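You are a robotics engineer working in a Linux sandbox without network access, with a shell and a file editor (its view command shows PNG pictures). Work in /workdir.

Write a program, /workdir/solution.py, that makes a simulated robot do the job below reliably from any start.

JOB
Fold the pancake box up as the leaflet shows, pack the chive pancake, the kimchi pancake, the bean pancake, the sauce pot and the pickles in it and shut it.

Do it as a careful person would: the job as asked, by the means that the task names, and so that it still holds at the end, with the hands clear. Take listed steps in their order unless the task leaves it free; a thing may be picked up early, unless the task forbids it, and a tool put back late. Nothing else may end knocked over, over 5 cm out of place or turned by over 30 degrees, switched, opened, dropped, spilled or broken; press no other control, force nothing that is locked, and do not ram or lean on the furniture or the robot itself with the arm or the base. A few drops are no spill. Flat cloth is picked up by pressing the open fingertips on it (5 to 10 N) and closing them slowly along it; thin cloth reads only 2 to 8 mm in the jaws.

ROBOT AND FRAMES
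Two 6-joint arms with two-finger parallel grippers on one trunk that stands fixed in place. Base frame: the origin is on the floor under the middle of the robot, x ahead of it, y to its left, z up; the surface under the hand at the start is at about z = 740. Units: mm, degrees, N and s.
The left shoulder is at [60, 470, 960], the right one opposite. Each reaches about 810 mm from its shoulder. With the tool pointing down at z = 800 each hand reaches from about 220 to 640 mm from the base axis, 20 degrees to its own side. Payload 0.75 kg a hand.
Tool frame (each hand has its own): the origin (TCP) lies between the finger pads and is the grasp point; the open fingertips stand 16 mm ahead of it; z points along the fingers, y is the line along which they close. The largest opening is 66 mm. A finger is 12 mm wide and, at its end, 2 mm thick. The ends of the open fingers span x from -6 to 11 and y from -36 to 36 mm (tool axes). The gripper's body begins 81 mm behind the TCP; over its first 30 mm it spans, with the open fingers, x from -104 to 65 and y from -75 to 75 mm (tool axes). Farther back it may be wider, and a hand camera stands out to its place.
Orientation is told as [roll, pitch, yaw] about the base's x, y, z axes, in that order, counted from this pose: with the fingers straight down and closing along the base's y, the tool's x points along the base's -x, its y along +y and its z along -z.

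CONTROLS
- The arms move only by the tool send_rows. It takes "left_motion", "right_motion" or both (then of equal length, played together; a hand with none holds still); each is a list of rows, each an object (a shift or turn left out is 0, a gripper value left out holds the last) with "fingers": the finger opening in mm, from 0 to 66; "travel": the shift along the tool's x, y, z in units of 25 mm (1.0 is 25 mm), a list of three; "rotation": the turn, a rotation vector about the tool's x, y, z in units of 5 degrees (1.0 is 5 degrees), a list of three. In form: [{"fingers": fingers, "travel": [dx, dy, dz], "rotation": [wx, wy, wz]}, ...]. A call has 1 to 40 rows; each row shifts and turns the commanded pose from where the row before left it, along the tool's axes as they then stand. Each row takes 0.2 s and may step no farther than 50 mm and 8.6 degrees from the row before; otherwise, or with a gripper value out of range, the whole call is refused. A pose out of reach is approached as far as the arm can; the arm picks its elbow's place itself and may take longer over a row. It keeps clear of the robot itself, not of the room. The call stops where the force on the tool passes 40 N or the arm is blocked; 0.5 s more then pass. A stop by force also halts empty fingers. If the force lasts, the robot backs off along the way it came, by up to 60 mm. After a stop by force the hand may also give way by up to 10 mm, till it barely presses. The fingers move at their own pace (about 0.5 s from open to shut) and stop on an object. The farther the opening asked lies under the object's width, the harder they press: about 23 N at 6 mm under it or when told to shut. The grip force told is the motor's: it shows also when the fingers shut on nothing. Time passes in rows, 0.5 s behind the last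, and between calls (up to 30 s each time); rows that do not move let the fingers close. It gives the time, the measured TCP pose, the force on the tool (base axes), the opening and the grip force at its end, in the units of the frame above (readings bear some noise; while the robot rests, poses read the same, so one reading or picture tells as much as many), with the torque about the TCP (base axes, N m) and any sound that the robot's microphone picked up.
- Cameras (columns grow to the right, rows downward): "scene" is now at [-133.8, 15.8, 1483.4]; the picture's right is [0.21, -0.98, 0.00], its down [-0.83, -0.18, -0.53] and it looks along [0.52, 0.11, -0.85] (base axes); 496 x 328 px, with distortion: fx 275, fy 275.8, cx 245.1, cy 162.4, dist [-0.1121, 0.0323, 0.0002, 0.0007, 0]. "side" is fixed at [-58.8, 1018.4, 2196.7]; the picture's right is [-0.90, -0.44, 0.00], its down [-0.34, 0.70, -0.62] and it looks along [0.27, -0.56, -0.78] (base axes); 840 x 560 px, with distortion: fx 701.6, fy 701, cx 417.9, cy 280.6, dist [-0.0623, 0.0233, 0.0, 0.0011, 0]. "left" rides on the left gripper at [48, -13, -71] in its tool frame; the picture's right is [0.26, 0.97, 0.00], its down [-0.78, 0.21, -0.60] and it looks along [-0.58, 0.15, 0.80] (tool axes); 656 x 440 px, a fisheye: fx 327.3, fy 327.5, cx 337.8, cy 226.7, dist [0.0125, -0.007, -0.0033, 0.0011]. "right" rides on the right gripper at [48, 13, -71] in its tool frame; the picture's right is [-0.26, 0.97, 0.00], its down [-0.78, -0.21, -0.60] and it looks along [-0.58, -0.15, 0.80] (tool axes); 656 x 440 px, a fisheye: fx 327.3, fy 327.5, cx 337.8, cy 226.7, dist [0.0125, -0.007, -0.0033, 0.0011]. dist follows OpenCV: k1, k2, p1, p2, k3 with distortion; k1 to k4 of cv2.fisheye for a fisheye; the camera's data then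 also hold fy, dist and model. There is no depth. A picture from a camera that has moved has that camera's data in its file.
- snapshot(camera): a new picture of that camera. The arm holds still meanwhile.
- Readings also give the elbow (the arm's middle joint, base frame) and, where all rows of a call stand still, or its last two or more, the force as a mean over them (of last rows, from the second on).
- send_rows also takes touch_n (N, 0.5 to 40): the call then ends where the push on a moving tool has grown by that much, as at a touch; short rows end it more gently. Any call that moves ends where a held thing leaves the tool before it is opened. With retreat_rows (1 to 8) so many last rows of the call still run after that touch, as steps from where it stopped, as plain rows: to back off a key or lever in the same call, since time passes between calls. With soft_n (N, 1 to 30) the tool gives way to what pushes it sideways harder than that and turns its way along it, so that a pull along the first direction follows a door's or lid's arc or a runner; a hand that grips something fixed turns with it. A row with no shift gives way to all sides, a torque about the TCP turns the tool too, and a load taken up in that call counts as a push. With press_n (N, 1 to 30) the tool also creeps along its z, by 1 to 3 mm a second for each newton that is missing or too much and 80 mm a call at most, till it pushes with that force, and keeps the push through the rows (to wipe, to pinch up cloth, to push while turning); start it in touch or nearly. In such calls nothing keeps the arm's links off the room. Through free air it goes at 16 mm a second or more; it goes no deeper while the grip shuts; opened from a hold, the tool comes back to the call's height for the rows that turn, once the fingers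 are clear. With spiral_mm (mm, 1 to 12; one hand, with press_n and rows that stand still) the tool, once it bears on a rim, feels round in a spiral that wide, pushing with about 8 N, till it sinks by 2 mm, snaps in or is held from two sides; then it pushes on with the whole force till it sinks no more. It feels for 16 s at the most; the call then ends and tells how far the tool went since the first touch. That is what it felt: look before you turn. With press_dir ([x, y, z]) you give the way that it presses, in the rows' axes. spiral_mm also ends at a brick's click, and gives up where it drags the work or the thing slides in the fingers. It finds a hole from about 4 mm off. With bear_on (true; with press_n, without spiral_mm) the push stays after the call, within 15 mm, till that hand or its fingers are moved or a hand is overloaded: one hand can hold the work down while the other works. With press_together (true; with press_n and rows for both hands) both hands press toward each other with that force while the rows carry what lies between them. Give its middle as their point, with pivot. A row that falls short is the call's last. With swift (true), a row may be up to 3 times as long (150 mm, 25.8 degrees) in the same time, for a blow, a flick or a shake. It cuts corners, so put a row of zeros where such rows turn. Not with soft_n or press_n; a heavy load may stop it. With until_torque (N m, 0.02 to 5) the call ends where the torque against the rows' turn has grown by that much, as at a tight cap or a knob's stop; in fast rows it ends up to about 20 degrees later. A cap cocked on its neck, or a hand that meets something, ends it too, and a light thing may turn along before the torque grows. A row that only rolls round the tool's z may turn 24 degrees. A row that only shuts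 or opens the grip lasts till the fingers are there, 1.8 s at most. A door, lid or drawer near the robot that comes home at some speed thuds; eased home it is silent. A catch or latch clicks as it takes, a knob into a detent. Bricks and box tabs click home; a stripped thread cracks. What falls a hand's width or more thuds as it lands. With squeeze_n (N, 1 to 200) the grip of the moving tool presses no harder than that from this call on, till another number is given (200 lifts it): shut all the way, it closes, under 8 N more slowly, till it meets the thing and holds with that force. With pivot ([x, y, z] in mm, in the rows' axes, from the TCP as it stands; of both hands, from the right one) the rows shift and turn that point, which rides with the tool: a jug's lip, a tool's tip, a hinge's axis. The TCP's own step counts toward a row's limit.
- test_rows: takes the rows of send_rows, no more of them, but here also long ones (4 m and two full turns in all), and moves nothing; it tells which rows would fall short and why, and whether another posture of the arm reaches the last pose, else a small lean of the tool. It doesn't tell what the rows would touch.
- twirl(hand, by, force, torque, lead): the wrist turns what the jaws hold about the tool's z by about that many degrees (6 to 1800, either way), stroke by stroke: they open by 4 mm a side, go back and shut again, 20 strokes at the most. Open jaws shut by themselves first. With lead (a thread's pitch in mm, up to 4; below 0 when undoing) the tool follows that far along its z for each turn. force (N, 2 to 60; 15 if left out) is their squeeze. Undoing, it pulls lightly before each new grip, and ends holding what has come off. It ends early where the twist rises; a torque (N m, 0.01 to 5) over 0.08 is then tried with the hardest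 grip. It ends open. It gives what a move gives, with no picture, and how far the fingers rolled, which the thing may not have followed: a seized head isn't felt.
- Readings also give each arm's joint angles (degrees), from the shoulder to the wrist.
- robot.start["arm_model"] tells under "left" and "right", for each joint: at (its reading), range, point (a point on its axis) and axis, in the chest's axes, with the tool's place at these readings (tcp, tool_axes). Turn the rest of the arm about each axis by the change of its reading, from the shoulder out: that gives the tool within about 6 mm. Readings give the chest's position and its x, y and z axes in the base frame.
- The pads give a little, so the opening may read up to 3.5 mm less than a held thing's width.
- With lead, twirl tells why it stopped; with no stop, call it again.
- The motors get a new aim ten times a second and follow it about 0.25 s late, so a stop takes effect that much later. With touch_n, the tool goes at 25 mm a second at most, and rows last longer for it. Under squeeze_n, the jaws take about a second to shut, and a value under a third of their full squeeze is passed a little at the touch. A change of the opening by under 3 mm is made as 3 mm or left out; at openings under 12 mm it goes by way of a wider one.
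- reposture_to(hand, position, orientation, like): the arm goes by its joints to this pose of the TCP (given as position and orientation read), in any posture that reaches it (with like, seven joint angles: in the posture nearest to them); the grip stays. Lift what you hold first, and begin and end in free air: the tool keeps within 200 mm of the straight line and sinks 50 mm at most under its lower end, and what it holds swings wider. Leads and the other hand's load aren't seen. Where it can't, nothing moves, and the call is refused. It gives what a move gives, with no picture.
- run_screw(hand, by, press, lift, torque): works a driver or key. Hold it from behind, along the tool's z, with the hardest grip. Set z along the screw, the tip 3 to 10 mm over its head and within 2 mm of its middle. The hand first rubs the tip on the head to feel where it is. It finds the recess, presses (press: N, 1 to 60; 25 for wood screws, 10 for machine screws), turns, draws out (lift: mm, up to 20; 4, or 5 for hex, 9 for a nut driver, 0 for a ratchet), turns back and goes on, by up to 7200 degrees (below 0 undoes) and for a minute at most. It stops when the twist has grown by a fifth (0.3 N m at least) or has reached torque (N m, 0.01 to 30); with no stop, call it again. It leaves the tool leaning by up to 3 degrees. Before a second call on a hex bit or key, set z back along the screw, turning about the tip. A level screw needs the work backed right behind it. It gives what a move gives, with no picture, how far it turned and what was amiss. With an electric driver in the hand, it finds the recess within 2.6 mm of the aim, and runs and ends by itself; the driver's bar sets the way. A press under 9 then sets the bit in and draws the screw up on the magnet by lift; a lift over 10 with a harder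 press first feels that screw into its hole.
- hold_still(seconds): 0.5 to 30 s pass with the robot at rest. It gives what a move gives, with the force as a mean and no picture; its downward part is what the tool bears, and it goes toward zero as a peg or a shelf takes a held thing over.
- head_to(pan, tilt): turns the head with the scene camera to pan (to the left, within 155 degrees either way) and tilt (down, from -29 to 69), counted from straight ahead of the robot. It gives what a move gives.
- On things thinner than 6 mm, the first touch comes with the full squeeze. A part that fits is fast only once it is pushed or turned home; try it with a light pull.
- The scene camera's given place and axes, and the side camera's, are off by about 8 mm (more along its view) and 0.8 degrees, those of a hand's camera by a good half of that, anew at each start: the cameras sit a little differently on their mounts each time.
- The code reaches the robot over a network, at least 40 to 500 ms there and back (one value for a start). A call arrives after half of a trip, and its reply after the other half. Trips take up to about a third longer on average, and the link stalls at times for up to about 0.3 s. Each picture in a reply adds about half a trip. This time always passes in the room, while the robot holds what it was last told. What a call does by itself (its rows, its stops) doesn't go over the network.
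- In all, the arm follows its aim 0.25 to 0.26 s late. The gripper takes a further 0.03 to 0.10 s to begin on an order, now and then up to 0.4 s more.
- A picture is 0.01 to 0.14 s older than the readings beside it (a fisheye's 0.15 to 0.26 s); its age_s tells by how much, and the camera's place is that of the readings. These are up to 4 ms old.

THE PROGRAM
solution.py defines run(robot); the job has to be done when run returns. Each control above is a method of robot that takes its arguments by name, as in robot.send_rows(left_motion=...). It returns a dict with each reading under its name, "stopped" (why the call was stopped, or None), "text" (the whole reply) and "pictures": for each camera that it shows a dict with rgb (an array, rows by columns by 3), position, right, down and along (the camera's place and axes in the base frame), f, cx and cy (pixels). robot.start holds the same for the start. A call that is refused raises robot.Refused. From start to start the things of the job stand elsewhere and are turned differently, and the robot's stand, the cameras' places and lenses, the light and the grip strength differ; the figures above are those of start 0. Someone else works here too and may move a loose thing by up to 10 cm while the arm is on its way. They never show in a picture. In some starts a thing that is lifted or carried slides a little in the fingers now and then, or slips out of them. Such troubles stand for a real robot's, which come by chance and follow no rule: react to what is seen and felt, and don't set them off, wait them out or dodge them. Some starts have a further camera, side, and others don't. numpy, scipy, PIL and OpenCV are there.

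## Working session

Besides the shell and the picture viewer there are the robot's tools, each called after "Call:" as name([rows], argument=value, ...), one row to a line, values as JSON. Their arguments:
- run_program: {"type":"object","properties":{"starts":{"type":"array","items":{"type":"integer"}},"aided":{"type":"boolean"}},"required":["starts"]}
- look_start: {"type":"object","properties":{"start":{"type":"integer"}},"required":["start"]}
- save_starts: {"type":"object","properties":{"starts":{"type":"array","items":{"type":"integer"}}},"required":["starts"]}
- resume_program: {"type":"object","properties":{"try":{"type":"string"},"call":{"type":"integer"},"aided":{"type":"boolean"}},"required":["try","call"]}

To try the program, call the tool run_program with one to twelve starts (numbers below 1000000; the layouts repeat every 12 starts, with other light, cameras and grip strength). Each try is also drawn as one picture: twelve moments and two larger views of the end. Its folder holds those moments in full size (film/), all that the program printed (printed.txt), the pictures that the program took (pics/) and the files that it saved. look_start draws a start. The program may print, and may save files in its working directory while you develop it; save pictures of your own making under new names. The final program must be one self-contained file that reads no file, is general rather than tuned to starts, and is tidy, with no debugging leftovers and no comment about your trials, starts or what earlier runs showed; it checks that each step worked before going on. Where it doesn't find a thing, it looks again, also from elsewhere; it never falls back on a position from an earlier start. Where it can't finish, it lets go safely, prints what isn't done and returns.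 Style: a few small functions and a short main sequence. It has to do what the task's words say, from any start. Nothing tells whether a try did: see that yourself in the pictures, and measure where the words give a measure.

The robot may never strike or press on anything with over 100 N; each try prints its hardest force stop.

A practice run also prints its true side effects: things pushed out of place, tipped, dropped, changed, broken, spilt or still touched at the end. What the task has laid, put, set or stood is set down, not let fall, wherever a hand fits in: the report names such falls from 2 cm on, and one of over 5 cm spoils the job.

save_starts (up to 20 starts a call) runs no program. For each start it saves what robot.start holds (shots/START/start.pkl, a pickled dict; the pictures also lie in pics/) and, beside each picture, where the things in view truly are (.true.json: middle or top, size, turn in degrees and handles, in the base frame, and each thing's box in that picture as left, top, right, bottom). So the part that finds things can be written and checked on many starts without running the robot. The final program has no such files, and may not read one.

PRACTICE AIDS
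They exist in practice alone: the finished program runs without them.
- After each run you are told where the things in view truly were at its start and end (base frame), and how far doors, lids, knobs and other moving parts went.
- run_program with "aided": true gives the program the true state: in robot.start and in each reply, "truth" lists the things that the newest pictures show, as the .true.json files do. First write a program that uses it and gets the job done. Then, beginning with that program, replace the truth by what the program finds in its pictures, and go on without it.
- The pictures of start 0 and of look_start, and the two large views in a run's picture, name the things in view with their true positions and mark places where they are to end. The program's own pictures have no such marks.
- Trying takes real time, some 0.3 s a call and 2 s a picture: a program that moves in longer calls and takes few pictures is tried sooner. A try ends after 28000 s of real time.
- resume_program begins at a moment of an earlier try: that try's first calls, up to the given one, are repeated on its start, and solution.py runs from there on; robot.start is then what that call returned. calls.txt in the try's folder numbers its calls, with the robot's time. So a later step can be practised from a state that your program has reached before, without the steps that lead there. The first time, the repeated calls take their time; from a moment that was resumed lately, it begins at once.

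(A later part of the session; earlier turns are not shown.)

Call:
run_program(starts=[156,157,158,159,160,161,162,163,164,165,166,167])

```text
start 156: the program ran to its end; ended at 1507 s after 626 calls; force stops 0; side effects: none; picture: runs/062_start156/film.png
truly, at the start (base frame, mm): pancake box middle [394.0, 90.0, 741.0], turned 166.0 degrees; chive pancake middle [299.0, 345.0, 748.0], turned -34.0 degrees; pancake box inside top [394.0, 88.0, 743.0], turned 166.0 degrees; kimchi pancake middle [505.0, 438.0, 748.0], turned 110.0 degrees; bean pancake middle [570.0, 309.0, 748.0], turned 143.0 degrees; sauce pot middle [379.0, -353.0, 752.0], turned -25.0 degrees; pickles middle [524.0, -291.0, 752.0], turned -49.0 degrees; pancake box lid middle [337.0, -140.0, 741.0], turned to 0.0 degrees (shut 90.0, open 0.0); pancake box back wall middle [365.0, -28.0, 741.0], turned to -0.0 degrees (shut 90.0, open 0.0); pancake box right lid wing middle [224.0, -115.0, 741.0], turned to 0.0 degrees (shut 90.0, open 0.0); pancake box left lid wing middle [448.0, -171.0, 741.0], turned to 0.0 degrees (shut 90.0, open 0.0); pancake box right back ear middle [243.0, 4.0, 741.0], turned to 0.0 degrees (shut 90.0, open 0.0); pancake box lid flap middle [310.0, -247.0, 741.0], turned to 0.0 degrees (shut 90.0, open 0.0); pancake box left back ear middle [487.0, -58.0, 741.0], turned to 0.0 degrees (shut 90.0, open 0.0); pancake box right front ear middle [302.0, 239.0, 741.0], turned to -0.0 degrees (shut 90.0, open 0.0); pancake box front wall middle [424.0, 207.0, 741.0], turned to -0.0 degrees (shut 90.0, open 0.0)
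truly, at the end (base frame, mm): pancake box middle [399.0, -8.0, 741.0], turned -179.0 degrees; chive pancake middle [442.0, 24.0, 751.0], turned -90.0 degrees; pancake box inside top [399.0, -9.0, 743.0], turned -179.0 degrees; kimchi pancake middle [353.0, 24.0, 751.0], turned 91.0 degrees; bean pancake middle [400.0, -57.0, 751.0], turned 75.0 degrees; sauce pot middle [458.0, -53.0, 755.0], turned 19.0 degrees; pickles middle [344.0, -57.0, 755.0], turned 75.0 degrees
truly, parts that move: pancake box lid turns from 90 (shut) to 0 (open) degrees: 0 at the start, 0 to 93.3 on the way, 93.3 at the end; pancake box back wall turns from 90 (shut) to 0 (open) degrees: -0 at the start, -0 to 90.6 on the way, 87.5 at the end; pancake box right lid wing turns from 90 (shut) to 0 (open) degrees: 0 at the start, 0 to 168.7 on the way, 98.6 at the end; pancake box left lid wing turns from 90 (shut) to 0 (open) degrees: 0 at the start, -0.1 to 166 on the way, 97.7 at the end; pancake box right back ear turns from 90 (shut) to 0 (open) degrees: 0 at the start, -70.5 to 162.5 on the way, 89.4 at the end; pancake box lid flap turns from 90 (shut) to 0 (open) degrees: 0 at the start, -6.2 to 113.4 on the way, 86.4 at the end; pancake box left back ear turns from 90 (shut) to 0 (open) degrees: 0 at the start, -63.1 to 172 on the way, 89.4 at the end; pancake box right front ear turns from 90 (shut) to 0 (open) degrees: -0 at the start, -70.6 to 140.4 on the way, 89.6 at the end

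start 157: the program ran to its end; ended at 1624 s after 639 calls; force stops 0; side effects: none; picture: runs/062_start157/film.png
truly, at the start (base frame, mm): pancake box middle [412.0, 68.0, 741.0], turned 172.0 degrees; chive pancake middle [338.0, 377.0, 748.0], turned -147.0 degrees; pancake box inside top [412.0, 67.0, 743.0], turned 172.0 degrees; kimchi pancake middle [484.0, 424.0, 748.0], turned 104.0 degrees; bean pancake middle [608.0, 409.0, 748.0], turned -103.0 degrees; sauce pot middle [339.0, -385.0, 752.0], turned 118.0 degrees; pickles middle [462.0, -364.0, 752.0], turned -18.0 degrees; pancake box lid middle [377.0, -165.0, 741.0], turned to 0.0 degrees (shut 90.0, open 0.0); pancake box back wall middle [394.0, -51.0, 741.0], turned to -0.0 degrees (shut 90.0, open 0.0); pancake box right lid wing middle [262.0, -152.0, 741.0], turned to 0.0 degrees (shut 90.0, open 0.0); pancake box right back ear middle [270.0, -32.0, 741.0], turned to 0.0 degrees (shut 90.0, open 0.0); pancake box left lid wing middle [492.0, -185.0, 741.0], turned to 0.0 degrees (shut 90.0, open 0.0); pancake box lid flap middle [361.0, -275.0, 741.0], turned to 0.0 degrees (shut 90.0, open 0.0); pancake box left back ear middle [518.0, -69.0, 741.0], turned to 0.0 degrees (shut 90.0, open 0.0); pancake box right side middle [287.0, 87.0, 741.0], turned to 0.0 degrees (shut 90.0, open 0.0); pancake box inner wall middle [437.0, 242.0, 741.0], turned to 0.0 degrees (shut 90.0, open 0.0)
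truly, at the end (base frame, mm): pancake box middle [400.0, -2.0, 741.0], turned -180.0 degrees; chive pancake middle [443.0, 31.0, 751.0], turned 91.0 degrees; pancake box inside top [400.0, -4.0, 743.0], turned -180.0 degrees; kimchi pancake middle [357.0, 29.0, 751.0], turned 91.0 degrees; bean pancake middle [402.0, -51.0, 751.0], turned 177.0 degrees; sauce pot middle [462.0, -46.0, 755.0], turned 151.0 degrees; pickles middle [344.0, -49.0, 755.0], turned 103.0 degrees
truly, parts that move: pancake box lid turns from 90 (shut) to 0 (open) degrees: 0 at the start, 0 to 93.4 on the way, 93.4 at the end; pancake box back wall turns from 90 (shut) to 0 (open) degrees: -0 at the start, -0 to 90.6 on the way, 87.5 at the end; pancake box right lid wing turns from 90 (shut) to 0 (open) degrees: 0 at the start, 0 to 157.6 on the way, 89.4 at the end; pancake box right back ear turns from 90 (shut) to 0 (open) degrees: 0 at the start, -65 to 165.1 on the way, 89.5 at the end; pancake box left lid wing turns from 90 (shut) to 0 (open) degrees: 0 at the start, -0.2 to 168.7 on the way, 98.6 at the end; pancake box lid flap turns from 90 (shut) to 0 (open) degrees: 0 at the start, -7.4 to 113.1 on the way, 86.3 at the end; pancake box left back ear turns from 90 (shut) to 0 (open) degrees: 0 at the start, -48.3 to 166.3 on the way, 89.4 at the end; pancake box right side turns from 90 (shut) to 0 (open) degrees: 0 at the start, 0 to 156.7 on the way, 89.8 at the end

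start 158: the program ran to its end; ended at 1452 s after 591 calls; force stops 0; side effects: none; picture: runs/062_start158/film.png
truly, at the start (base frame, mm): pancake box middle [401.0, 91.0, 741.0], turned 151.0 degrees; chive pancake middle [344.0, 363.0, 748.0], turned 100.0 degrees; pancake box inside top [400.0, 89.0, 743.0], turned 151.0 degrees; kimchi pancake middle [463.0, 398.0, 748.0], turned 125.0 degrees; bean pancake middle [577.0, 325.0, 748.0], turned 36.0 degrees; sauce pot middle [457.0, -281.0, 752.0], turned -26.0 degrees; pickles middle [509.0, -423.0, 752.0], turned -104.0 degrees; pancake box lid middle [286.0, -116.0, 741.0], turned to 0.0 degrees (shut 90.0, open 0.0); pancake box right front ear middle [351.0, 259.0, 741.0], turned to -0.0 degrees (shut 90.0, open 0.0); pancake box left lid wing middle [386.0, -175.0, 741.0], turned to 0.0 degrees (shut 90.0, open 0.0); pancake box back wall middle [342.0, -15.0, 741.0], turned to -0.0 degrees (shut 90.0, open 0.0); pancake box right side middle [291.0, 152.0, 741.0], turned to 0.0 degrees (shut 90.0, open 0.0); pancake box left back ear middle [452.0, -75.0, 741.0], turned to 0.0 degrees (shut 90.0, open 0.0); pancake box front wall middle [460.0, 196.0, 741.0], turned to -0.0 degrees (shut 90.0, open 0.0); pancake box wall top middle [473.0, 220.0, 741.0], turned to -0.0 degrees (shut 90.0, open 0.0); pancake box inner wall middle [487.0, 244.0, 741.0], turned to 0.0 degrees (shut 90.0, open 0.0)
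truly, at the end (base frame, mm): pancake box middle [405.0, -5.0, 741.0], turned -180.0 degrees; chive pancake middle [446.0, 27.0, 751.0], turned 90.0 degrees; pancake box inside top [405.0, -7.0, 743.0], turned -180.0 degrees; kimchi pancake middle [359.0, 24.0, 751.0], turned 90.0 degrees; bean pancake middle [405.0, -64.0, 751.0], turned -29.0 degrees; sauce pot middle [464.0, -48.0, 755.0], turned -6.0 degrees; pickles middle [349.0, -50.0, 755.0], turned 16.0 degrees
truly, parts that move: pancake box lid turns from 90 (shut) to 0 (open) degrees: 0 at the start, 0 to 92.8 on the way, 92.8 at the end; pancake box right front ear turns from 90 (shut) to 0 (open) degrees: -0 at the start, -53.8 to 140.5 on the way, 89.6 at the end; pancake box left lid wing turns from 90 (shut) to 0 (open) degrees: 0 at the start, 0 to 165.6 on the way, 97.3 at the end; pancake box back wall turns from 90 (shut) to 0 (open) degrees: -0 at the start, -0 to 90.5 on the way, 87.4 at the end; pancake box right side turns from 90 (shut) to 0 (open) degrees: 0 at the start, 0 to 153.3 on the way, 89.3 at the end; pancake box left back ear turns from 90 (shut) to 0 (open) degrees: 0 at the start, -65.3 to 172 on the way, 89.5 at the end; pancake box front wall turns from 90 (shut) to 0 (open) degrees: -0 at the start, -0 to 90.3 on the way, 89.4 at the end; pancake box wall top turns from 90 (shut) to 0 (open) degrees: -0 at the start, -0 to 97.7 on the way, 90.9 at the end

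start 159: the program ran to its end; ended at 1485 s after 607 calls; force stops 0; side effects: none; picture: runs/062_start159/film.png
truly, at the start (base frame, mm): pancake box middle [418.0, 6.0, 741.0], turned 163.0 degrees; chive pancake middle [301.0, 305.0, 748.0], turned 146.0 degrees; pancake box inside top [418.0, 5.0, 743.0], turned 163.0 degrees; kimchi pancake middle [561.0, 275.0, 748.0], turned -29.0 degrees; bean pancake middle [443.0, 357.0, 748.0], turned -170.0 degrees; sauce pot middle [567.0, -487.0, 752.0], turned -56.0 degrees; pickles middle [318.0, -473.0, 752.0], turned 46.0 degrees; pancake box back wall middle [383.0, -109.0, 741.0], turned to -0.0 degrees (shut 90.0, open 0.0); pancake box lid middle [349.0, -219.0, 741.0], turned to 0.0 degrees (shut 90.0, open 0.0); pancake box left back ear middle [503.0, -146.0, 741.0], turned to 0.0 degrees (shut 90.0, open 0.0); pancake box left lid wing middle [458.0, -257.0, 741.0], turned to 0.0 degrees (shut 90.0, open 0.0); pancake box right front ear middle [335.0, 160.0, 741.0], turned to -0.0 degrees (shut 90.0, open 0.0); pancake box right back ear middle [263.0, -71.0, 741.0], turned to 0.0 degrees (shut 90.0, open 0.0); pancake box right side middle [298.0, 44.0, 741.0], turned to 0.0 degrees (shut 90.0, open 0.0); pancake box right lid wing middle [237.0, -188.0, 741.0], turned to 0.0 degrees (shut 90.0, open 0.0); pancake box front wall middle [454.0, 122.0, 741.0], turned to -0.0 degrees (shut 90.0, open 0.0)
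truly, at the end (base frame, mm): pancake box middle [389.0, -10.0, 741.0], turned 178.0 degrees; chive pancake middle [434.0, 22.0, 751.0], turned 88.0 degrees; pancake box inside top [389.0, -12.0, 743.0], turned 178.0 degrees; kimchi pancake middle [347.0, 22.0, 751.0], turned -92.0 degrees; bean pancake middle [388.0, -61.0, 751.0], turned 117.0 degrees; sauce pot middle [445.0, -59.0, 755.0], turned -7.0 degrees; pickles middle [330.0, -57.0, 755.0], turned 162.0 degrees
truly, parts that move: pancake box back wall turns from 90 (shut) to 0 (open) degrees: -0 at the start, -0 to 90.6 on the way, 87.5 at the end; pancake box lid turns from 90 (shut) to 0 (open) degrees: 0 at the start, 0 to 94.5 on the way, 94.5 at the end; pancake box left back ear turns from 90 (shut) to 0 (open) degrees: 0 at the start, -65.3 to 168.8 on the way, 89.4 at the end; pancake box left lid wing turns from 90 (shut) to 0 (open) degrees: 0 at the start, -0.3 to 167.8 on the way, 98.8 at the end; pancake box right front ear turns from 90 (shut) to 0 (open) degrees: -0 at the start, -55.2 to 142.8 on the way, 89.6 at the end; pancake box right back ear turns from 90 (shut) to 0 (open) degrees: 0 at the start, -55.2 to 164.9 on the way, 89.4 at the end; pancake box right side turns from 90 (shut) to 0 (open) degrees: 0 at the start, 0 to 153.7 on the way, 89.6 at the end; pancake box right lid wing turns from 90 (shut) to 0 (open) degrees: 0 at the start, 0 to 164.8 on the way, 96.3 at the end

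start 160: the program ran to its end; ended at 384 s after 174 calls; force stops 0; side effects: none; picture: runs/062_start160/film.png
truly, at the start (base frame, mm): pancake box middle [432.0, 58.0, 741.0], turned 158.0 degrees; chive pancake middle [303.0, 392.0, 748.0], turned -132.0 degrees; pancake box inside top [432.0, 57.0, 743.0], turned 158.0 degrees; kimchi pancake middle [638.0, 428.0, 748.0], turned 130.0 degrees; bean pancake middle [585.0, 309.0, 748.0], turned 130.0 degrees; sauce pot middle [565.0, -389.0, 752.0], turned -25.0 degrees; pickles middle [435.0, -371.0, 752.0], turned -60.0 degrees; pancake box right front ear middle [361.0, 219.0, 741.0], turned to -0.0 degrees (shut 90.0, open 0.0); pancake box right side middle [316.0, 105.0, 741.0], turned to 0.0 degrees (shut 90.0, open 0.0); pancake box front wall middle [477.0, 170.0, 741.0], turned to -0.0 degrees (shut 90.0, open 0.0); pancake box wall top middle [488.0, 196.0, 741.0], turned to -0.0 degrees (shut 90.0, open 0.0); pancake box inner wall middle [498.0, 221.0, 741.0], turned to 0.0 degrees (shut 90.0, open 0.0); pancake box right back ear middle [271.0, -7.0, 741.0], turned to 0.0 degrees (shut 90.0, open 0.0); pancake box right lid wing middle [236.0, -121.0, 741.0], turned to 0.0 degrees (shut 90.0, open 0.0); pancake box back wall middle [388.0, -54.0, 741.0], turned to -0.0 degrees (shut 90.0, open 0.0); pancake box lid middle [345.0, -161.0, 741.0], turned to 0.0 degrees (shut 90.0, open 0.0)
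truly, at the end (base frame, mm): pancake box middle [471.0, 5.0, 742.0], turned -179.0 degrees; chive pancake middle [303.0, 392.0, 748.0], turned -132.0 degrees; pancake box inside top [471.0, 3.0, 743.0], turned -179.0 degrees; kimchi pancake middle [638.0, 428.0, 748.0], turned 130.0 degrees; bean pancake middle [585.0, 309.0, 748.0], turned 130.0 degrees; sauce pot middle [583.0, -404.0, 752.0], turned -25.0 degrees; pickles middle [476.0, -425.0, 752.0], turned -60.0 degrees; pancake box lid flap middle [478.0, -342.0, 742.0], turned to 0.0 degrees (shut 90.0, open 0.0); pancake box right lid wing middle [360.0, -237.0, 742.0], turned to 0.1 degrees (shut 90.0, open 0.0)
truly, parts that move: pancake box right front ear turns from 90 (shut) to 0 (open) degrees: -0 at the start, -0 to -0 on the way, 0 at the end; pancake box right side turns from 90 (shut) to 0 (open) degrees: 0 at the start, 0 to 0.9 on the way, 0.2 at the end; pancake box front wall turns from 90 (shut) to 0 (open) degrees: -0 at the start, -0 to 0.1 on the way, 0 at the end; pancake box wall top turns from 90 (shut) to 0 (open) degrees: -0 at the start, -0 to -0 on the way, -0 at the end; pancake box inner wall turns from 90 (shut) to 0 (open) degrees: 0 at the start, 0 to 0 on the way, -0 at the end; pancake box right back ear turns from 90 (shut) to 0 (open) degrees: 0 at the start, 0 to 0.2 on the way, 0.2 at the end; pancake box right lid wing turns from 90 (shut) to 0 (open) degrees: 0 at the start, 0 to 0.1 on the way, 0.1 at the end; pancake box back wall turns from 90 (shut) to 0 (open) degrees: -0 at the start, -0 to -0 on the way, -0 at the end
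Not done: folding the box, packing the food, shutting the lid, taking the hands away (the box's near side does not stay folded).

start 161: the program ran to its end; ended at 1678 s after 607 calls; force stops 0; side effects: none; picture: runs/062_start161/film.png
truly, at the start (base frame, mm): pancake box middle [456.0, 66.0, 741.0], turned 172.0 degrees; chive pancake middle [299.0, 294.0, 748.0], turned -92.0 degrees; pancake box inside top [456.0, 64.0, 743.0], turned 172.0 degrees; kimchi pancake middle [375.0, 423.0, 748.0], turned 53.0 degrees; bean pancake middle [636.0, 299.0, 748.0], turned -131.0 degrees; sauce pot middle [422.0, -376.0, 752.0], turned -51.0 degrees; pickles middle [496.0, -473.0, 752.0], turned -131.0 degrees; pancake box right back ear middle [314.0, -35.0, 741.0], turned to 0.0 degrees (shut 90.0, open 0.0); pancake box right lid wing middle [306.0, -154.0, 741.0], turned to 0.0 degrees (shut 90.0, open 0.0); pancake box back wall middle [438.0, -54.0, 741.0], turned to -0.0 degrees (shut 90.0, open 0.0); pancake box lid middle [421.0, -168.0, 741.0], turned to 0.0 degrees (shut 90.0, open 0.0); pancake box right side middle [332.0, 84.0, 741.0], turned to 0.0 degrees (shut 90.0, open 0.0); pancake box right front ear middle [350.0, 205.0, 741.0], turned to -0.0 degrees (shut 90.0, open 0.0); pancake box lid flap middle [405.0, -278.0, 741.0], turned to 0.0 degrees (shut 90.0, open 0.0); pancake box wall top middle [478.0, 212.0, 741.0], turned to -0.0 degrees (shut 90.0, open 0.0); pancake box front wall middle [474.0, 185.0, 741.0], turned to -0.0 degrees (shut 90.0, open 0.0)
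truly, at the end (base frame, mm): pancake box middle [398.0, -7.0, 741.0], turned 179.0 degrees; chive pancake middle [442.0, 25.0, 751.0], turned -92.0 degrees; pancake box inside top [398.0, -8.0, 743.0], turned 179.0 degrees; kimchi pancake middle [353.0, 27.0, 751.0], turned -91.0 degrees; bean pancake middle [397.0, -57.0, 751.0], turned 158.0 degrees; sauce pot middle [459.0, -49.0, 755.0], turned -21.0 degrees; pickles middle [343.0, -56.0, 755.0], turned -1.0 degrees
truly, parts that move: pancake box right back ear turns from 90 (shut) to 0 (open) degrees: 0 at the start, -70 to 172 on the way, 89.4 at the end; pancake box right lid wing turns from 90 (shut) to 0 (open) degrees: 0 at the start, 0 to 166.1 on the way, 97.4 at the end; pancake box back wall turns from 90 (shut) to 0 (open) degrees: -0 at the start, -0 to 90.5 on the way, 87.4 at the end; pancake box lid turns from 90 (shut) to 0 (open) degrees: 0 at the start, 0 to 92.8 on the way, 92.8 at the end; pancake box right side turns from 90 (shut) to 0 (open) degrees: 0 at the start, 0 to 158.2 on the way, 89.9 at the end; pancake box right front ear turns from 90 (shut) to 0 (open) degrees: -0 at the start, -70 to 149 on the way, 89.6 at the end; pancake box lid flap turns from 90 (shut) to 0 (open) degrees: 0 at the start, -5 to 114.4 on the way, 86.9 at the end; pancake box wall top turns from 90 (shut) to 0 (open) degrees: -0 at the start, -0 to 98 on the way, 91.3 at the end

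start 162: the program ran to its end; ended at 1588 s after 607 calls; force stops 0; side effects: none; picture: runs/062_start162/film.png
truly, at the start (base frame, mm): pancake box middle [439.0, -37.0, 741.0], turned -179.0 degrees; chive pancake middle [373.0, 353.0, 748.0], turned 89.0 degrees; pancake box inside top [439.0, -39.0, 743.0], turned -179.0 degrees; kimchi pancake middle [587.0, 312.0, 748.0], turned -93.0 degrees; bean pancake middle [402.0, 227.0, 748.0], turned 66.0 degrees; sauce pot middle [362.0, -502.0, 752.0], turned -61.0 degrees; pickles middle [431.0, -602.0, 752.0], turned -143.0 degrees; pancake box right front ear middle [311.0, 83.0, 741.0], turned to -0.0 degrees (shut 90.0, open 0.0); pancake box front wall middle [437.0, 84.0, 741.0], turned to -0.0 degrees (shut 90.0, open 0.0); pancake box wall top middle [437.0, 111.0, 741.0], turned to -0.0 degrees (shut 90.0, open 0.0); pancake box inner wall middle [436.0, 138.0, 741.0], turned to 0.0 degrees (shut 90.0, open 0.0); pancake box right side middle [313.0, -39.0, 741.0], turned to 0.0 degrees (shut 90.0, open 0.0); pancake box left front ear middle [563.0, 87.0, 741.0], turned to -0.0 degrees (shut 90.0, open 0.0); pancake box right back ear middle [315.0, -159.0, 741.0], turned to 0.0 degrees (shut 90.0, open 0.0); pancake box left side middle [564.0, -35.0, 741.0], turned to 0.0 degrees (shut 90.0, open 0.0); pancake box right lid wing middle [326.0, -278.0, 741.0], turned to 0.0 degrees (shut 90.0, open 0.0)
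truly, at the end (base frame, mm): pancake box middle [393.0, -3.0, 741.0], turned 179.0 degrees; chive pancake middle [438.0, 27.0, 751.0], turned 89.0 degrees; pancake box inside top [393.0, -4.0, 743.0], turned 179.0 degrees; kimchi pancake middle [348.0, 30.0, 751.0], turned -91.0 degrees; bean pancake middle [392.0, -55.0, 751.0], turned 15.0 degrees; sauce pot middle [450.0, -48.0, 755.0], turned -2.0 degrees; pickles middle [334.0, -44.0, 755.0], turned 6.0 degrees
truly, parts that move: pancake box right front ear turns from 90 (shut) to 0 (open) degrees: -0 at the start, -52.9 to 142.3 on the way, 89.6 at the end; pancake box front wall turns from 90 (shut) to 0 (open) degrees: -0 at the start, -0 to 90 on the way, 89.4 at the end; pancake box wall top turns from 90 (shut) to 0 (open) degrees: -0 at the start, -0 to 97.5 on the way, 91.6 at the end; pancake box inner wall turns from 90 (shut) to 0 (open) degrees: 0 at the start, 0 to 109.4 on the way, 87.5 at the end; pancake box right side turns from 90 (shut) to 0 (open) degrees: 0 at the start, 0 to 152.9 on the way, 89.4 at the end; pancake box left front ear turns from 90 (shut) to 0 (open) degrees: -0 at the start, -71.4 to 152.3 on the way, 89.6 at the end; pancake box right back ear turns from 90 (shut) to 0 (open) degrees: 0 at the start, -52.8 to 162.7 on the way, 89.4 at the end; pancake box left side turns from 90 (shut) to 0 (open) degrees: 0 at the start, 0 to 158.6 on the way, 90 at the end

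start 163: the program ran to its end; ended at 1733 s after 814 calls; force stops 1, the hardest at 40 N; side effects: none; picture: runs/062_start163/film.png
truly, at the start (base frame, mm): pancake box middle [477.0, -37.0, 741.0], turned 20.0 degrees; chive pancake middle [349.0, 373.0, 748.0], turned -29.0 degrees; pancake box inside top [476.0, -35.0, 743.0], turned 20.0 degrees; kimchi pancake middle [580.0, 500.0, 748.0], turned -153.0 degrees; bean pancake middle [636.0, 223.0, 748.0], turned -170.0 degrees; sauce pot middle [712.0, -292.0, 752.0], turned 151.0 degrees; pickles middle [528.0, -303.0, 752.0], turned 162.0 degrees; pancake box lid middle [395.0, 185.0, 741.0], turned to 0.0 degrees (shut 90.0, open 0.0); pancake box lid flap middle [356.0, 289.0, 741.0], turned to 0.0 degrees (shut 90.0, open 0.0); pancake box left side middle [359.0, -80.0, 741.0], turned to 0.0 degrees (shut 90.0, open 0.0); pancake box left back ear middle [317.0, 32.0, 741.0], turned to 0.0 degrees (shut 90.0, open 0.0); pancake box right lid wing middle [502.0, 228.0, 741.0], turned to 0.0 degrees (shut 90.0, open 0.0); pancake box left lid wing middle [285.0, 148.0, 741.0], turned to 0.0 degrees (shut 90.0, open 0.0); pancake box back wall middle [435.0, 77.0, 741.0], turned to -0.0 degrees (shut 90.0, open 0.0); pancake box left front ear middle [401.0, -195.0, 741.0], turned to -0.0 degrees (shut 90.0, open 0.0); pancake box right back ear middle [553.0, 120.0, 741.0], turned to 0.0 degrees (shut 90.0, open 0.0)
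truly, at the end (base frame, mm): pancake box middle [399.0, -2.0, 741.0], turned 1.0 degrees; chive pancake middle [446.0, 25.0, 751.0], turned -89.0 degrees; pancake box inside top [399.0, 0.0, 743.0], turned 1.0 degrees; kimchi pancake middle [354.0, 30.0, 751.0], turned 91.0 degrees; bean pancake middle [398.0, -51.0, 751.0], turned 117.0 degrees; sauce pot middle [462.0, -44.0, 763.0], turned -169.0 degrees; pickles middle [348.0, -50.0, 755.0], turned -86.0 degrees
truly, parts that move: pancake box lid turns from 90 (shut) to 0 (open) degrees: 0 at the start, 0 to 92.7 on the way, 92.7 at the end; pancake box lid flap turns from 90 (shut) to 0 (open) degrees: 0 at the start, -6 to 113.7 on the way, 86.9 at the end; pancake box left side turns from 90 (shut) to 0 (open) degrees: 0 at the start, 0 to 156.6 on the way, 90.2 at the end; pancake box left back ear turns from 90 (shut) to 0 (open) degrees: 0 at the start, -65 to 163.5 on the way, 89.4 at the end; pancake box right lid wing turns from 90 (shut) to 0 (open) degrees: 0 at the start, -0.1 to 165.7 on the way, 97.3 at the end; pancake box left lid wing turns from 90 (shut) to 0 (open) degrees: 0 at the start, 0 to 170.1 on the way, 94.4 at the end; pancake box back wall turns from 90 (shut) to 0 (open) degrees: -0 at the start, -0 to 90.6 on the way, 87.4 at the end; pancake box left front ear turns from 90 (shut) to 0 (open) degrees: -0 at the start, -65 to 144.1 on the way, 89.6 at the end

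start 164: the program ran to its end; ended at 1546 s after 588 calls; force stops 0; side effects: none; picture: runs/062_start164/film.png
truly, at the start (base frame, mm): pancake box middle [432.0, 35.0, 741.0], turned 169.0 degrees; chive pancake middle [370.0, 399.0, 748.0], turned 118.0 degrees; pancake box inside top [432.0, 34.0, 743.0], turned 169.0 degrees; kimchi pancake middle [689.0, 287.0, 748.0], turned 85.0 degrees; bean pancake middle [307.0, 266.0, 748.0], turned 117.0 degrees; sauce pot middle [383.0, -554.0, 752.0], turned 65.0 degrees; pickles middle [558.0, -542.0, 752.0], turned -23.0 degrees; pancake box back wall middle [410.0, -83.0, 741.0], turned to -0.0 degrees (shut 90.0, open 0.0); pancake box lid middle [388.0, -197.0, 741.0], turned to 0.0 degrees (shut 90.0, open 0.0); pancake box right lid wing middle [274.0, -178.0, 741.0], turned to 0.0 degrees (shut 90.0, open 0.0); pancake box right back ear middle [286.0, -59.0, 741.0], turned to 0.0 degrees (shut 90.0, open 0.0); pancake box left lid wing middle [501.0, -222.0, 741.0], turned to 0.0 degrees (shut 90.0, open 0.0); pancake box left back ear middle [533.0, -106.0, 741.0], turned to 0.0 degrees (shut 90.0, open 0.0); pancake box lid flap middle [367.0, -306.0, 741.0], turned to 0.0 degrees (shut 90.0, open 0.0); pancake box right front ear middle [332.0, 179.0, 741.0], turned to -0.0 degrees (shut 90.0, open 0.0); pancake box right side middle [309.0, 59.0, 741.0], turned to 0.0 degrees (shut 90.0, open 0.0)
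truly, at the end (base frame, mm): pancake box middle [395.0, -7.0, 741.0], turned -179.0 degrees; chive pancake middle [438.0, 26.0, 751.0], turned 91.0 degrees; pancake box inside top [395.0, -9.0, 743.0], turned -179.0 degrees; kimchi pancake middle [352.0, 22.0, 751.0], turned 92.0 degrees; bean pancake middle [394.0, -55.0, 751.0], turned 65.0 degrees; sauce pot middle [455.0, -49.0, 755.0], turned 127.0 degrees; pickles middle [340.0, -54.0, 755.0], turned 119.0 degrees
truly, parts that move: pancake box back wall turns from 90 (shut) to 0 (open) degrees: -0 at the start, -0 to 90.5 on the way, 87.4 at the end; pancake box lid turns from 90 (shut) to 0 (open) degrees: 0 at the start, 0 to 92.9 on the way, 92.8 at the end; pancake box right lid wing turns from 90 (shut) to 0 (open) degrees: 0 at the start, 0 to 167.6 on the way, 98.4 at the end; pancake box right back ear turns from 90 (shut) to 0 (open) degrees: 0 at the start, -28.4 to 164.7 on the way, 89.4 at the end; pancake box left lid wing turns from 90 (shut) to 0 (open) degrees: 0 at the start, 0 to 163.6 on the way, 94 at the end; pancake box left back ear turns from 90 (shut) to 0 (open) degrees: 0 at the start, -64.7 to 172 on the way, 90.3 at the end; pancake box lid flap turns from 90 (shut) to 0 (open) degrees: 0 at the start, -6.4 to 114.6 on the way, 86.8 at the end; pancake box right front ear turns from 90 (shut) to 0 (open) degrees: -0 at the start, -28.5 to 142.7 on the way, 89.6 at the end

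start 165: the program ran to its end; ended at 1490 s after 575 calls; force stops 0; side effects: none; picture: runs/062_start165/film.png
truly, at the start (base frame, mm): pancake box middle [436.0, -33.0, 741.0], turned -178.0 degrees; chive pancake middle [446.0, 453.0, 748.0], turned 38.0 degrees; pancake box inside top [436.0, -35.0, 743.0], turned -178.0 degrees; kimchi pancake middle [381.0, 316.0, 748.0], turned -70.0 degrees; bean pancake middle [661.0, 312.0, 748.0], turned -113.0 degrees; sauce pot middle [382.0, -463.0, 752.0], turned 18.0 degrees; pickles middle [627.0, -411.0, 752.0], turned -41.0 degrees; pancake box inner wall middle [432.0, 142.0, 741.0], turned to 0.0 degrees (shut 90.0, open 0.0); pancake box wall top middle [432.0, 115.0, 741.0], turned to -0.0 degrees (shut 90.0, open 0.0); pancake box front wall middle [433.0, 88.0, 741.0], turned to -0.0 degrees (shut 90.0, open 0.0); pancake box right front ear middle [308.0, 86.0, 741.0], turned to -0.0 degrees (shut 90.0, open 0.0); pancake box back wall middle [440.0, -154.0, 741.0], turned to -0.0 degrees (shut 90.0, open 0.0); pancake box right back ear middle [314.0, -157.0, 741.0], turned to 0.0 degrees (shut 90.0, open 0.0); pancake box lid middle [443.0, -269.0, 741.0], turned to 0.0 degrees (shut 90.0, open 0.0); pancake box right lid wing middle [327.0, -276.0, 741.0], turned to 0.0 degrees (shut 90.0, open 0.0); pancake box right side middle [311.0, -36.0, 741.0], turned to 0.0 degrees (shut 90.0, open 0.0)
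truly, at the end (base frame, mm): pancake box middle [395.0, 4.0, 741.0], turned 179.0 degrees; chive pancake middle [441.0, 35.0, 751.0], turned -91.0 degrees; pancake box inside top [395.0, 2.0, 743.0], turned 179.0 degrees; kimchi pancake middle [350.0, 36.0, 751.0], turned -91.0 degrees; bean pancake middle [395.0, -44.0, 751.0], turned 166.0 degrees; sauce pot middle [454.0, -43.0, 755.0], turned 67.0 degrees; pickles middle [335.0, -37.0, 755.0], turned 77.0 degrees
truly, parts that move: pancake box inner wall turns from 90 (shut) to 0 (open) degrees: 0 at the start, 0 to 109.5 on the way, 88.5 at the end; pancake box wall top turns from 90 (shut) to 0 (open) degrees: -0 at the start, -0 to 97.9 on the way, 90.7 at the end; pancake box front wall turns from 90 (shut) to 0 (open) degrees: -0 at the start, -0 to 90 on the way, 89.4 at the end; pancake box right front ear turns from 90 (shut) to 0 (open) degrees: -0 at the start, -69.4 to 144 on the way, 89.6 at the end; pancake box back wall turns from 90 (shut) to 0 (open) degrees: -0 at the start, -0 to 90.6 on the way, 87.5 at the end; pancake box right back ear turns from 90 (shut) to 0 (open) degrees: 0 at the start, -69.4 to 160 on the way, 89.4 at the end; pancake box lid turns from 90 (shut) to 0 (open) degrees: 0 at the start, 0 to 93.3 on the way, 93.3 at the end; pancake box right lid wing turns from 90 (shut) to 0 (open) degrees: 0 at the start, 0 to 164.6 on the way, 96.5 at the end

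start 166: the program ran to its end; ended at 1366 s after 579 calls; force stops 1, the hardest at 40 N; side effects: none; picture: runs/062_start166/film.png
truly, at the start (base frame, mm): pancake box middle [453.0, -8.0, 741.0], turned 16.0 degrees; chive pancake middle [312.0, 405.0, 748.0], turned -102.0 degrees; pancake box inside top [452.0, -6.0, 743.0], turned 16.0 degrees; kimchi pancake middle [444.0, 514.0, 748.0], turned 45.0 degrees; bean pancake middle [661.0, 292.0, 748.0], turned -160.0 degrees; sauce pot middle [323.0, -331.0, 752.0], turned 71.0 degrees; pickles middle [537.0, -418.0, 752.0], turned 75.0 degrees; pancake box lid middle [389.0, 220.0, 741.0], turned to 0.0 degrees (shut 90.0, open 0.0); pancake box left lid wing middle [276.0, 191.0, 741.0], turned to 0.0 degrees (shut 90.0, open 0.0); pancake box lid flap middle [359.0, 327.0, 741.0], turned to 0.0 degrees (shut 90.0, open 0.0); pancake box left side middle [332.0, -42.0, 741.0], turned to 0.0 degrees (shut 90.0, open 0.0); pancake box left front ear middle [365.0, -160.0, 741.0], turned to -0.0 degrees (shut 90.0, open 0.0); pancake box back wall middle [420.0, 108.0, 741.0], turned to -0.0 degrees (shut 90.0, open 0.0); pancake box right lid wing middle [499.0, 254.0, 741.0], turned to 0.0 degrees (shut 90.0, open 0.0); pancake box left back ear middle [299.0, 74.0, 741.0], turned to 0.0 degrees (shut 90.0, open 0.0); pancake box right back ear middle [541.0, 142.0, 741.0], turned to 0.0 degrees (shut 90.0, open 0.0)
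truly, at the end (base frame, mm): pancake box middle [406.0, 1.0, 741.0], turned 0.0 degrees; chive pancake middle [450.0, 27.0, 751.0], turned -90.0 degrees; pancake box inside top [406.0, 3.0, 743.0], turned 0.0 degrees; kimchi pancake middle [361.0, 31.0, 751.0], turned -90.0 degrees; bean pancake middle [404.0, -50.0, 751.0], turned 130.0 degrees; sauce pot middle [323.0, -331.0, 752.0], turned 71.0 degrees; pickles middle [537.0, -418.0, 752.0], turned 75.0 degrees; pancake box lid flap middle [408.0, 291.0, 884.0], turned to 58.4 degrees (shut 90.0, open 0.0); pancake box left lid wing middle [312.0, 210.0, 830.0], turned to 96.6 degrees (shut 90.0, open 0.0); pancake box lid middle [407.0, 217.0, 812.0], turned to 11.1 degrees (shut 90.0, open 0.0); pancake box right lid wing middle [502.0, 209.0, 830.0], turned to 97.6 degrees (shut 90.0, open 0.0)
truly, parts that move: pancake box lid turns from 90 (shut) to 0 (open) degrees: 0 at the start, 0 to 15.4 on the way, 11.1 at the end; pancake box left lid wing turns from 90 (shut) to 0 (open) degrees: 0 at the start, 0 to 164.3 on the way, 96.6 at the end; pancake box lid flap turns from 90 (shut) to 0 (open) degrees: 0 at the start, -4.7 to 113.5 on the way, 58.4 at the end; pancake box left side turns from 90 (shut) to 0 (open) degrees: 0 at the start, 0 to 156.4 on the way, 91.5 at the end; pancake box left front ear turns from 90 (shut) to 0 (open) degrees: -0 at the start, -64.2 to 149.1 on the way, 89.6 at the end; pancake box back wall turns from 90 (shut) to 0 (open) degrees: -0 at the start, -0 to 80.6 on the way, 23.4 at the end; pancake box right lid wing turns from 90 (shut) to 0 (open) degrees: 0 at the start, 0 to 166.3 on the way, 97.6 at the end; pancake box left back ear turns from 90 (shut) to 0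 (open) degrees: 0 at the start, -64.2 to 161.8 on the way, 89.3 at the end
Not done: packing the food, shutting the lid, taking the hands away (stopped in row 6 (right hand): the force on the tool passed its limit at 40 N (the readings are from after the stop); the commanded pose is now the measured one).

start 167: the program ran to its end; ended at 1585 s after 667 calls; force stops 0; side effects: none; picture: runs/062_start167/film.png
truly, at the start (base frame, mm): pancake box middle [420.0, 123.0, 741.0], turned 157.0 degrees; chive pancake middle [607.0, 339.0, 748.0], turned -64.0 degrees; pancake box inside top [419.0, 121.0, 743.0], turned 157.0 degrees; kimchi pancake middle [329.0, 409.0, 748.0], turned 156.0 degrees; bean pancake middle [408.0, 524.0, 748.0], turned 130.0 degrees; sauce pot middle [317.0, -290.0, 752.0], turned -12.0 degrees; pickles middle [446.0, -356.0, 752.0], turned -110.0 degrees; pancake box right lid wing middle [221.0, -54.0, 741.0], turned to 0.0 degrees (shut 90.0, open 0.0); pancake box lid middle [329.0, -96.0, 741.0], turned to 0.0 degrees (shut 90.0, open 0.0); pancake box right back ear middle [258.0, 60.0, 741.0], turned to 0.0 degrees (shut 90.0, open 0.0); pancake box back wall middle [373.0, 11.0, 741.0], turned to -0.0 degrees (shut 90.0, open 0.0); pancake box right front ear middle [351.0, 284.0, 741.0], turned to -0.0 degrees (shut 90.0, open 0.0); pancake box lid flap middle [287.0, -198.0, 741.0], turned to 0.0 degrees (shut 90.0, open 0.0); pancake box left lid wing middle [435.0, -143.0, 741.0], turned to 0.0 degrees (shut 90.0, open 0.0); pancake box right side middle [304.0, 171.0, 741.0], turned to 0.0 degrees (shut 90.0, open 0.0); pancake box left back ear middle [490.0, -36.0, 741.0], turned to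 0.0 degrees (shut 90.0, open 0.0)
truly, at the end (base frame, mm): pancake box middle [391.0, -3.0, 741.0], turned -179.0 degrees; chive pancake middle [435.0, 28.0, 751.0], turned -89.0 degrees; pancake box inside top [391.0, -5.0, 743.0], turned -179.0 degrees; kimchi pancake middle [347.0, 27.0, 751.0], turned 91.0 degrees; bean pancake middle [394.0, -50.0, 751.0], turned 30.0 degrees; sauce pot middle [454.0, -47.0, 755.0], turned 16.0 degrees; pickles middle [336.0, -50.0, 755.0], turned 0.0 degrees
truly, parts that move: pancake box right lid wing turns from 90 (shut) to 0 (open) degrees: 0 at the start, 0 to 163.2 on the way, 90.1 at the end; pancake box lid turns from 90 (shut) to 0 (open) degrees: 0 at the start, 0 to 93.3 on the way, 93.3 at the end; pancake box right back ear turns from 90 (shut) to 0 (open) degrees: 0 at the start, -68.6 to 168.4 on the way, 89.5 at the end; pancake box back wall turns from 90 (shut) to 0 (open) degrees: -0 at the start, -0 to 90.7 on the way, 87.4 at the end; pancake box right front ear turns from 90 (shut) to 0 (open) degrees: -0 at the start, -68.7 to 144.3 on the way, 89.6 at the end; pancake box lid flap turns from 90 (shut) to 0 (open) degrees: 0 at the start, -4.4 to 113.2 on the way, 86.4 at the end; pancake box left lid wing turns from 90 (shut) to 0 (open) degrees: 0 at the start, -0.8 to 165.8 on the way, 97.5 at the end; pancake box right side turns from 90 (shut) to 0 (open) degrees: 0 at the start, 0 to 157.7 on the way, 90.6 at the end
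```

```bash
cd /workdir; ls runs/062_start166 runs/062_start166/film; tail -30 runs/062_start166/calls.txt | cut -c1-260; cat runs/062_start166/printed.txt
```

```text
runs/062_start166:
calls.txt
film
film.png
pics
printed.txt
solution.py

runs/062_start166/film:
00_0s.png
01_42s.png
02_100s.png
03_141s.png
04_207s.png
05_331s.png
06_457s.png
07_708s.png
08_830s.png
09_974s.png
10_1206s.png
11_1366s.png
550 1312.7 s snapshot
551 1314.4 s send_rows
552 1317.1 s send_rows
553 1318.4 s send_rows
554 1318.5 s snapshot
555 1318.7 s snapshot
556 1320.7 s send_rows
557 1324.2 s send_rows
558 1325.3 s send_rows
559 1325.4 s snapshot
560 1325.6 s snapshot
561 1327.4 s send_rows
562 1331.3 s send_rows
563 1331.5 s snapshot
564 1331.7 s snapshot
565 1337.5 s send_rows
566 1337.7 s snapshot
567 1337.9 s snapshot
568 1341.7 s send_rows
569 1341.9 s snapshot
570 1346.8 s send_rows
571 1348.6 s send_rows
572 1350.0 s send_rows
573 1352.1 s send_rows
574 1353.5 s send_rows
575 1355.6 s send_rows
576 1357.3 s send_rows
577 1358.2 s reposture_to
578 1359.0 s reposture_to
579 1365.6 s send_rows
Not done: packing the food, shutting the lid, taking the hands away (stopped in row 6 (right hand): the force on the tool passed its limit at 40 N (the readings are from after the stop); the commanded pose is now the measured one).
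```

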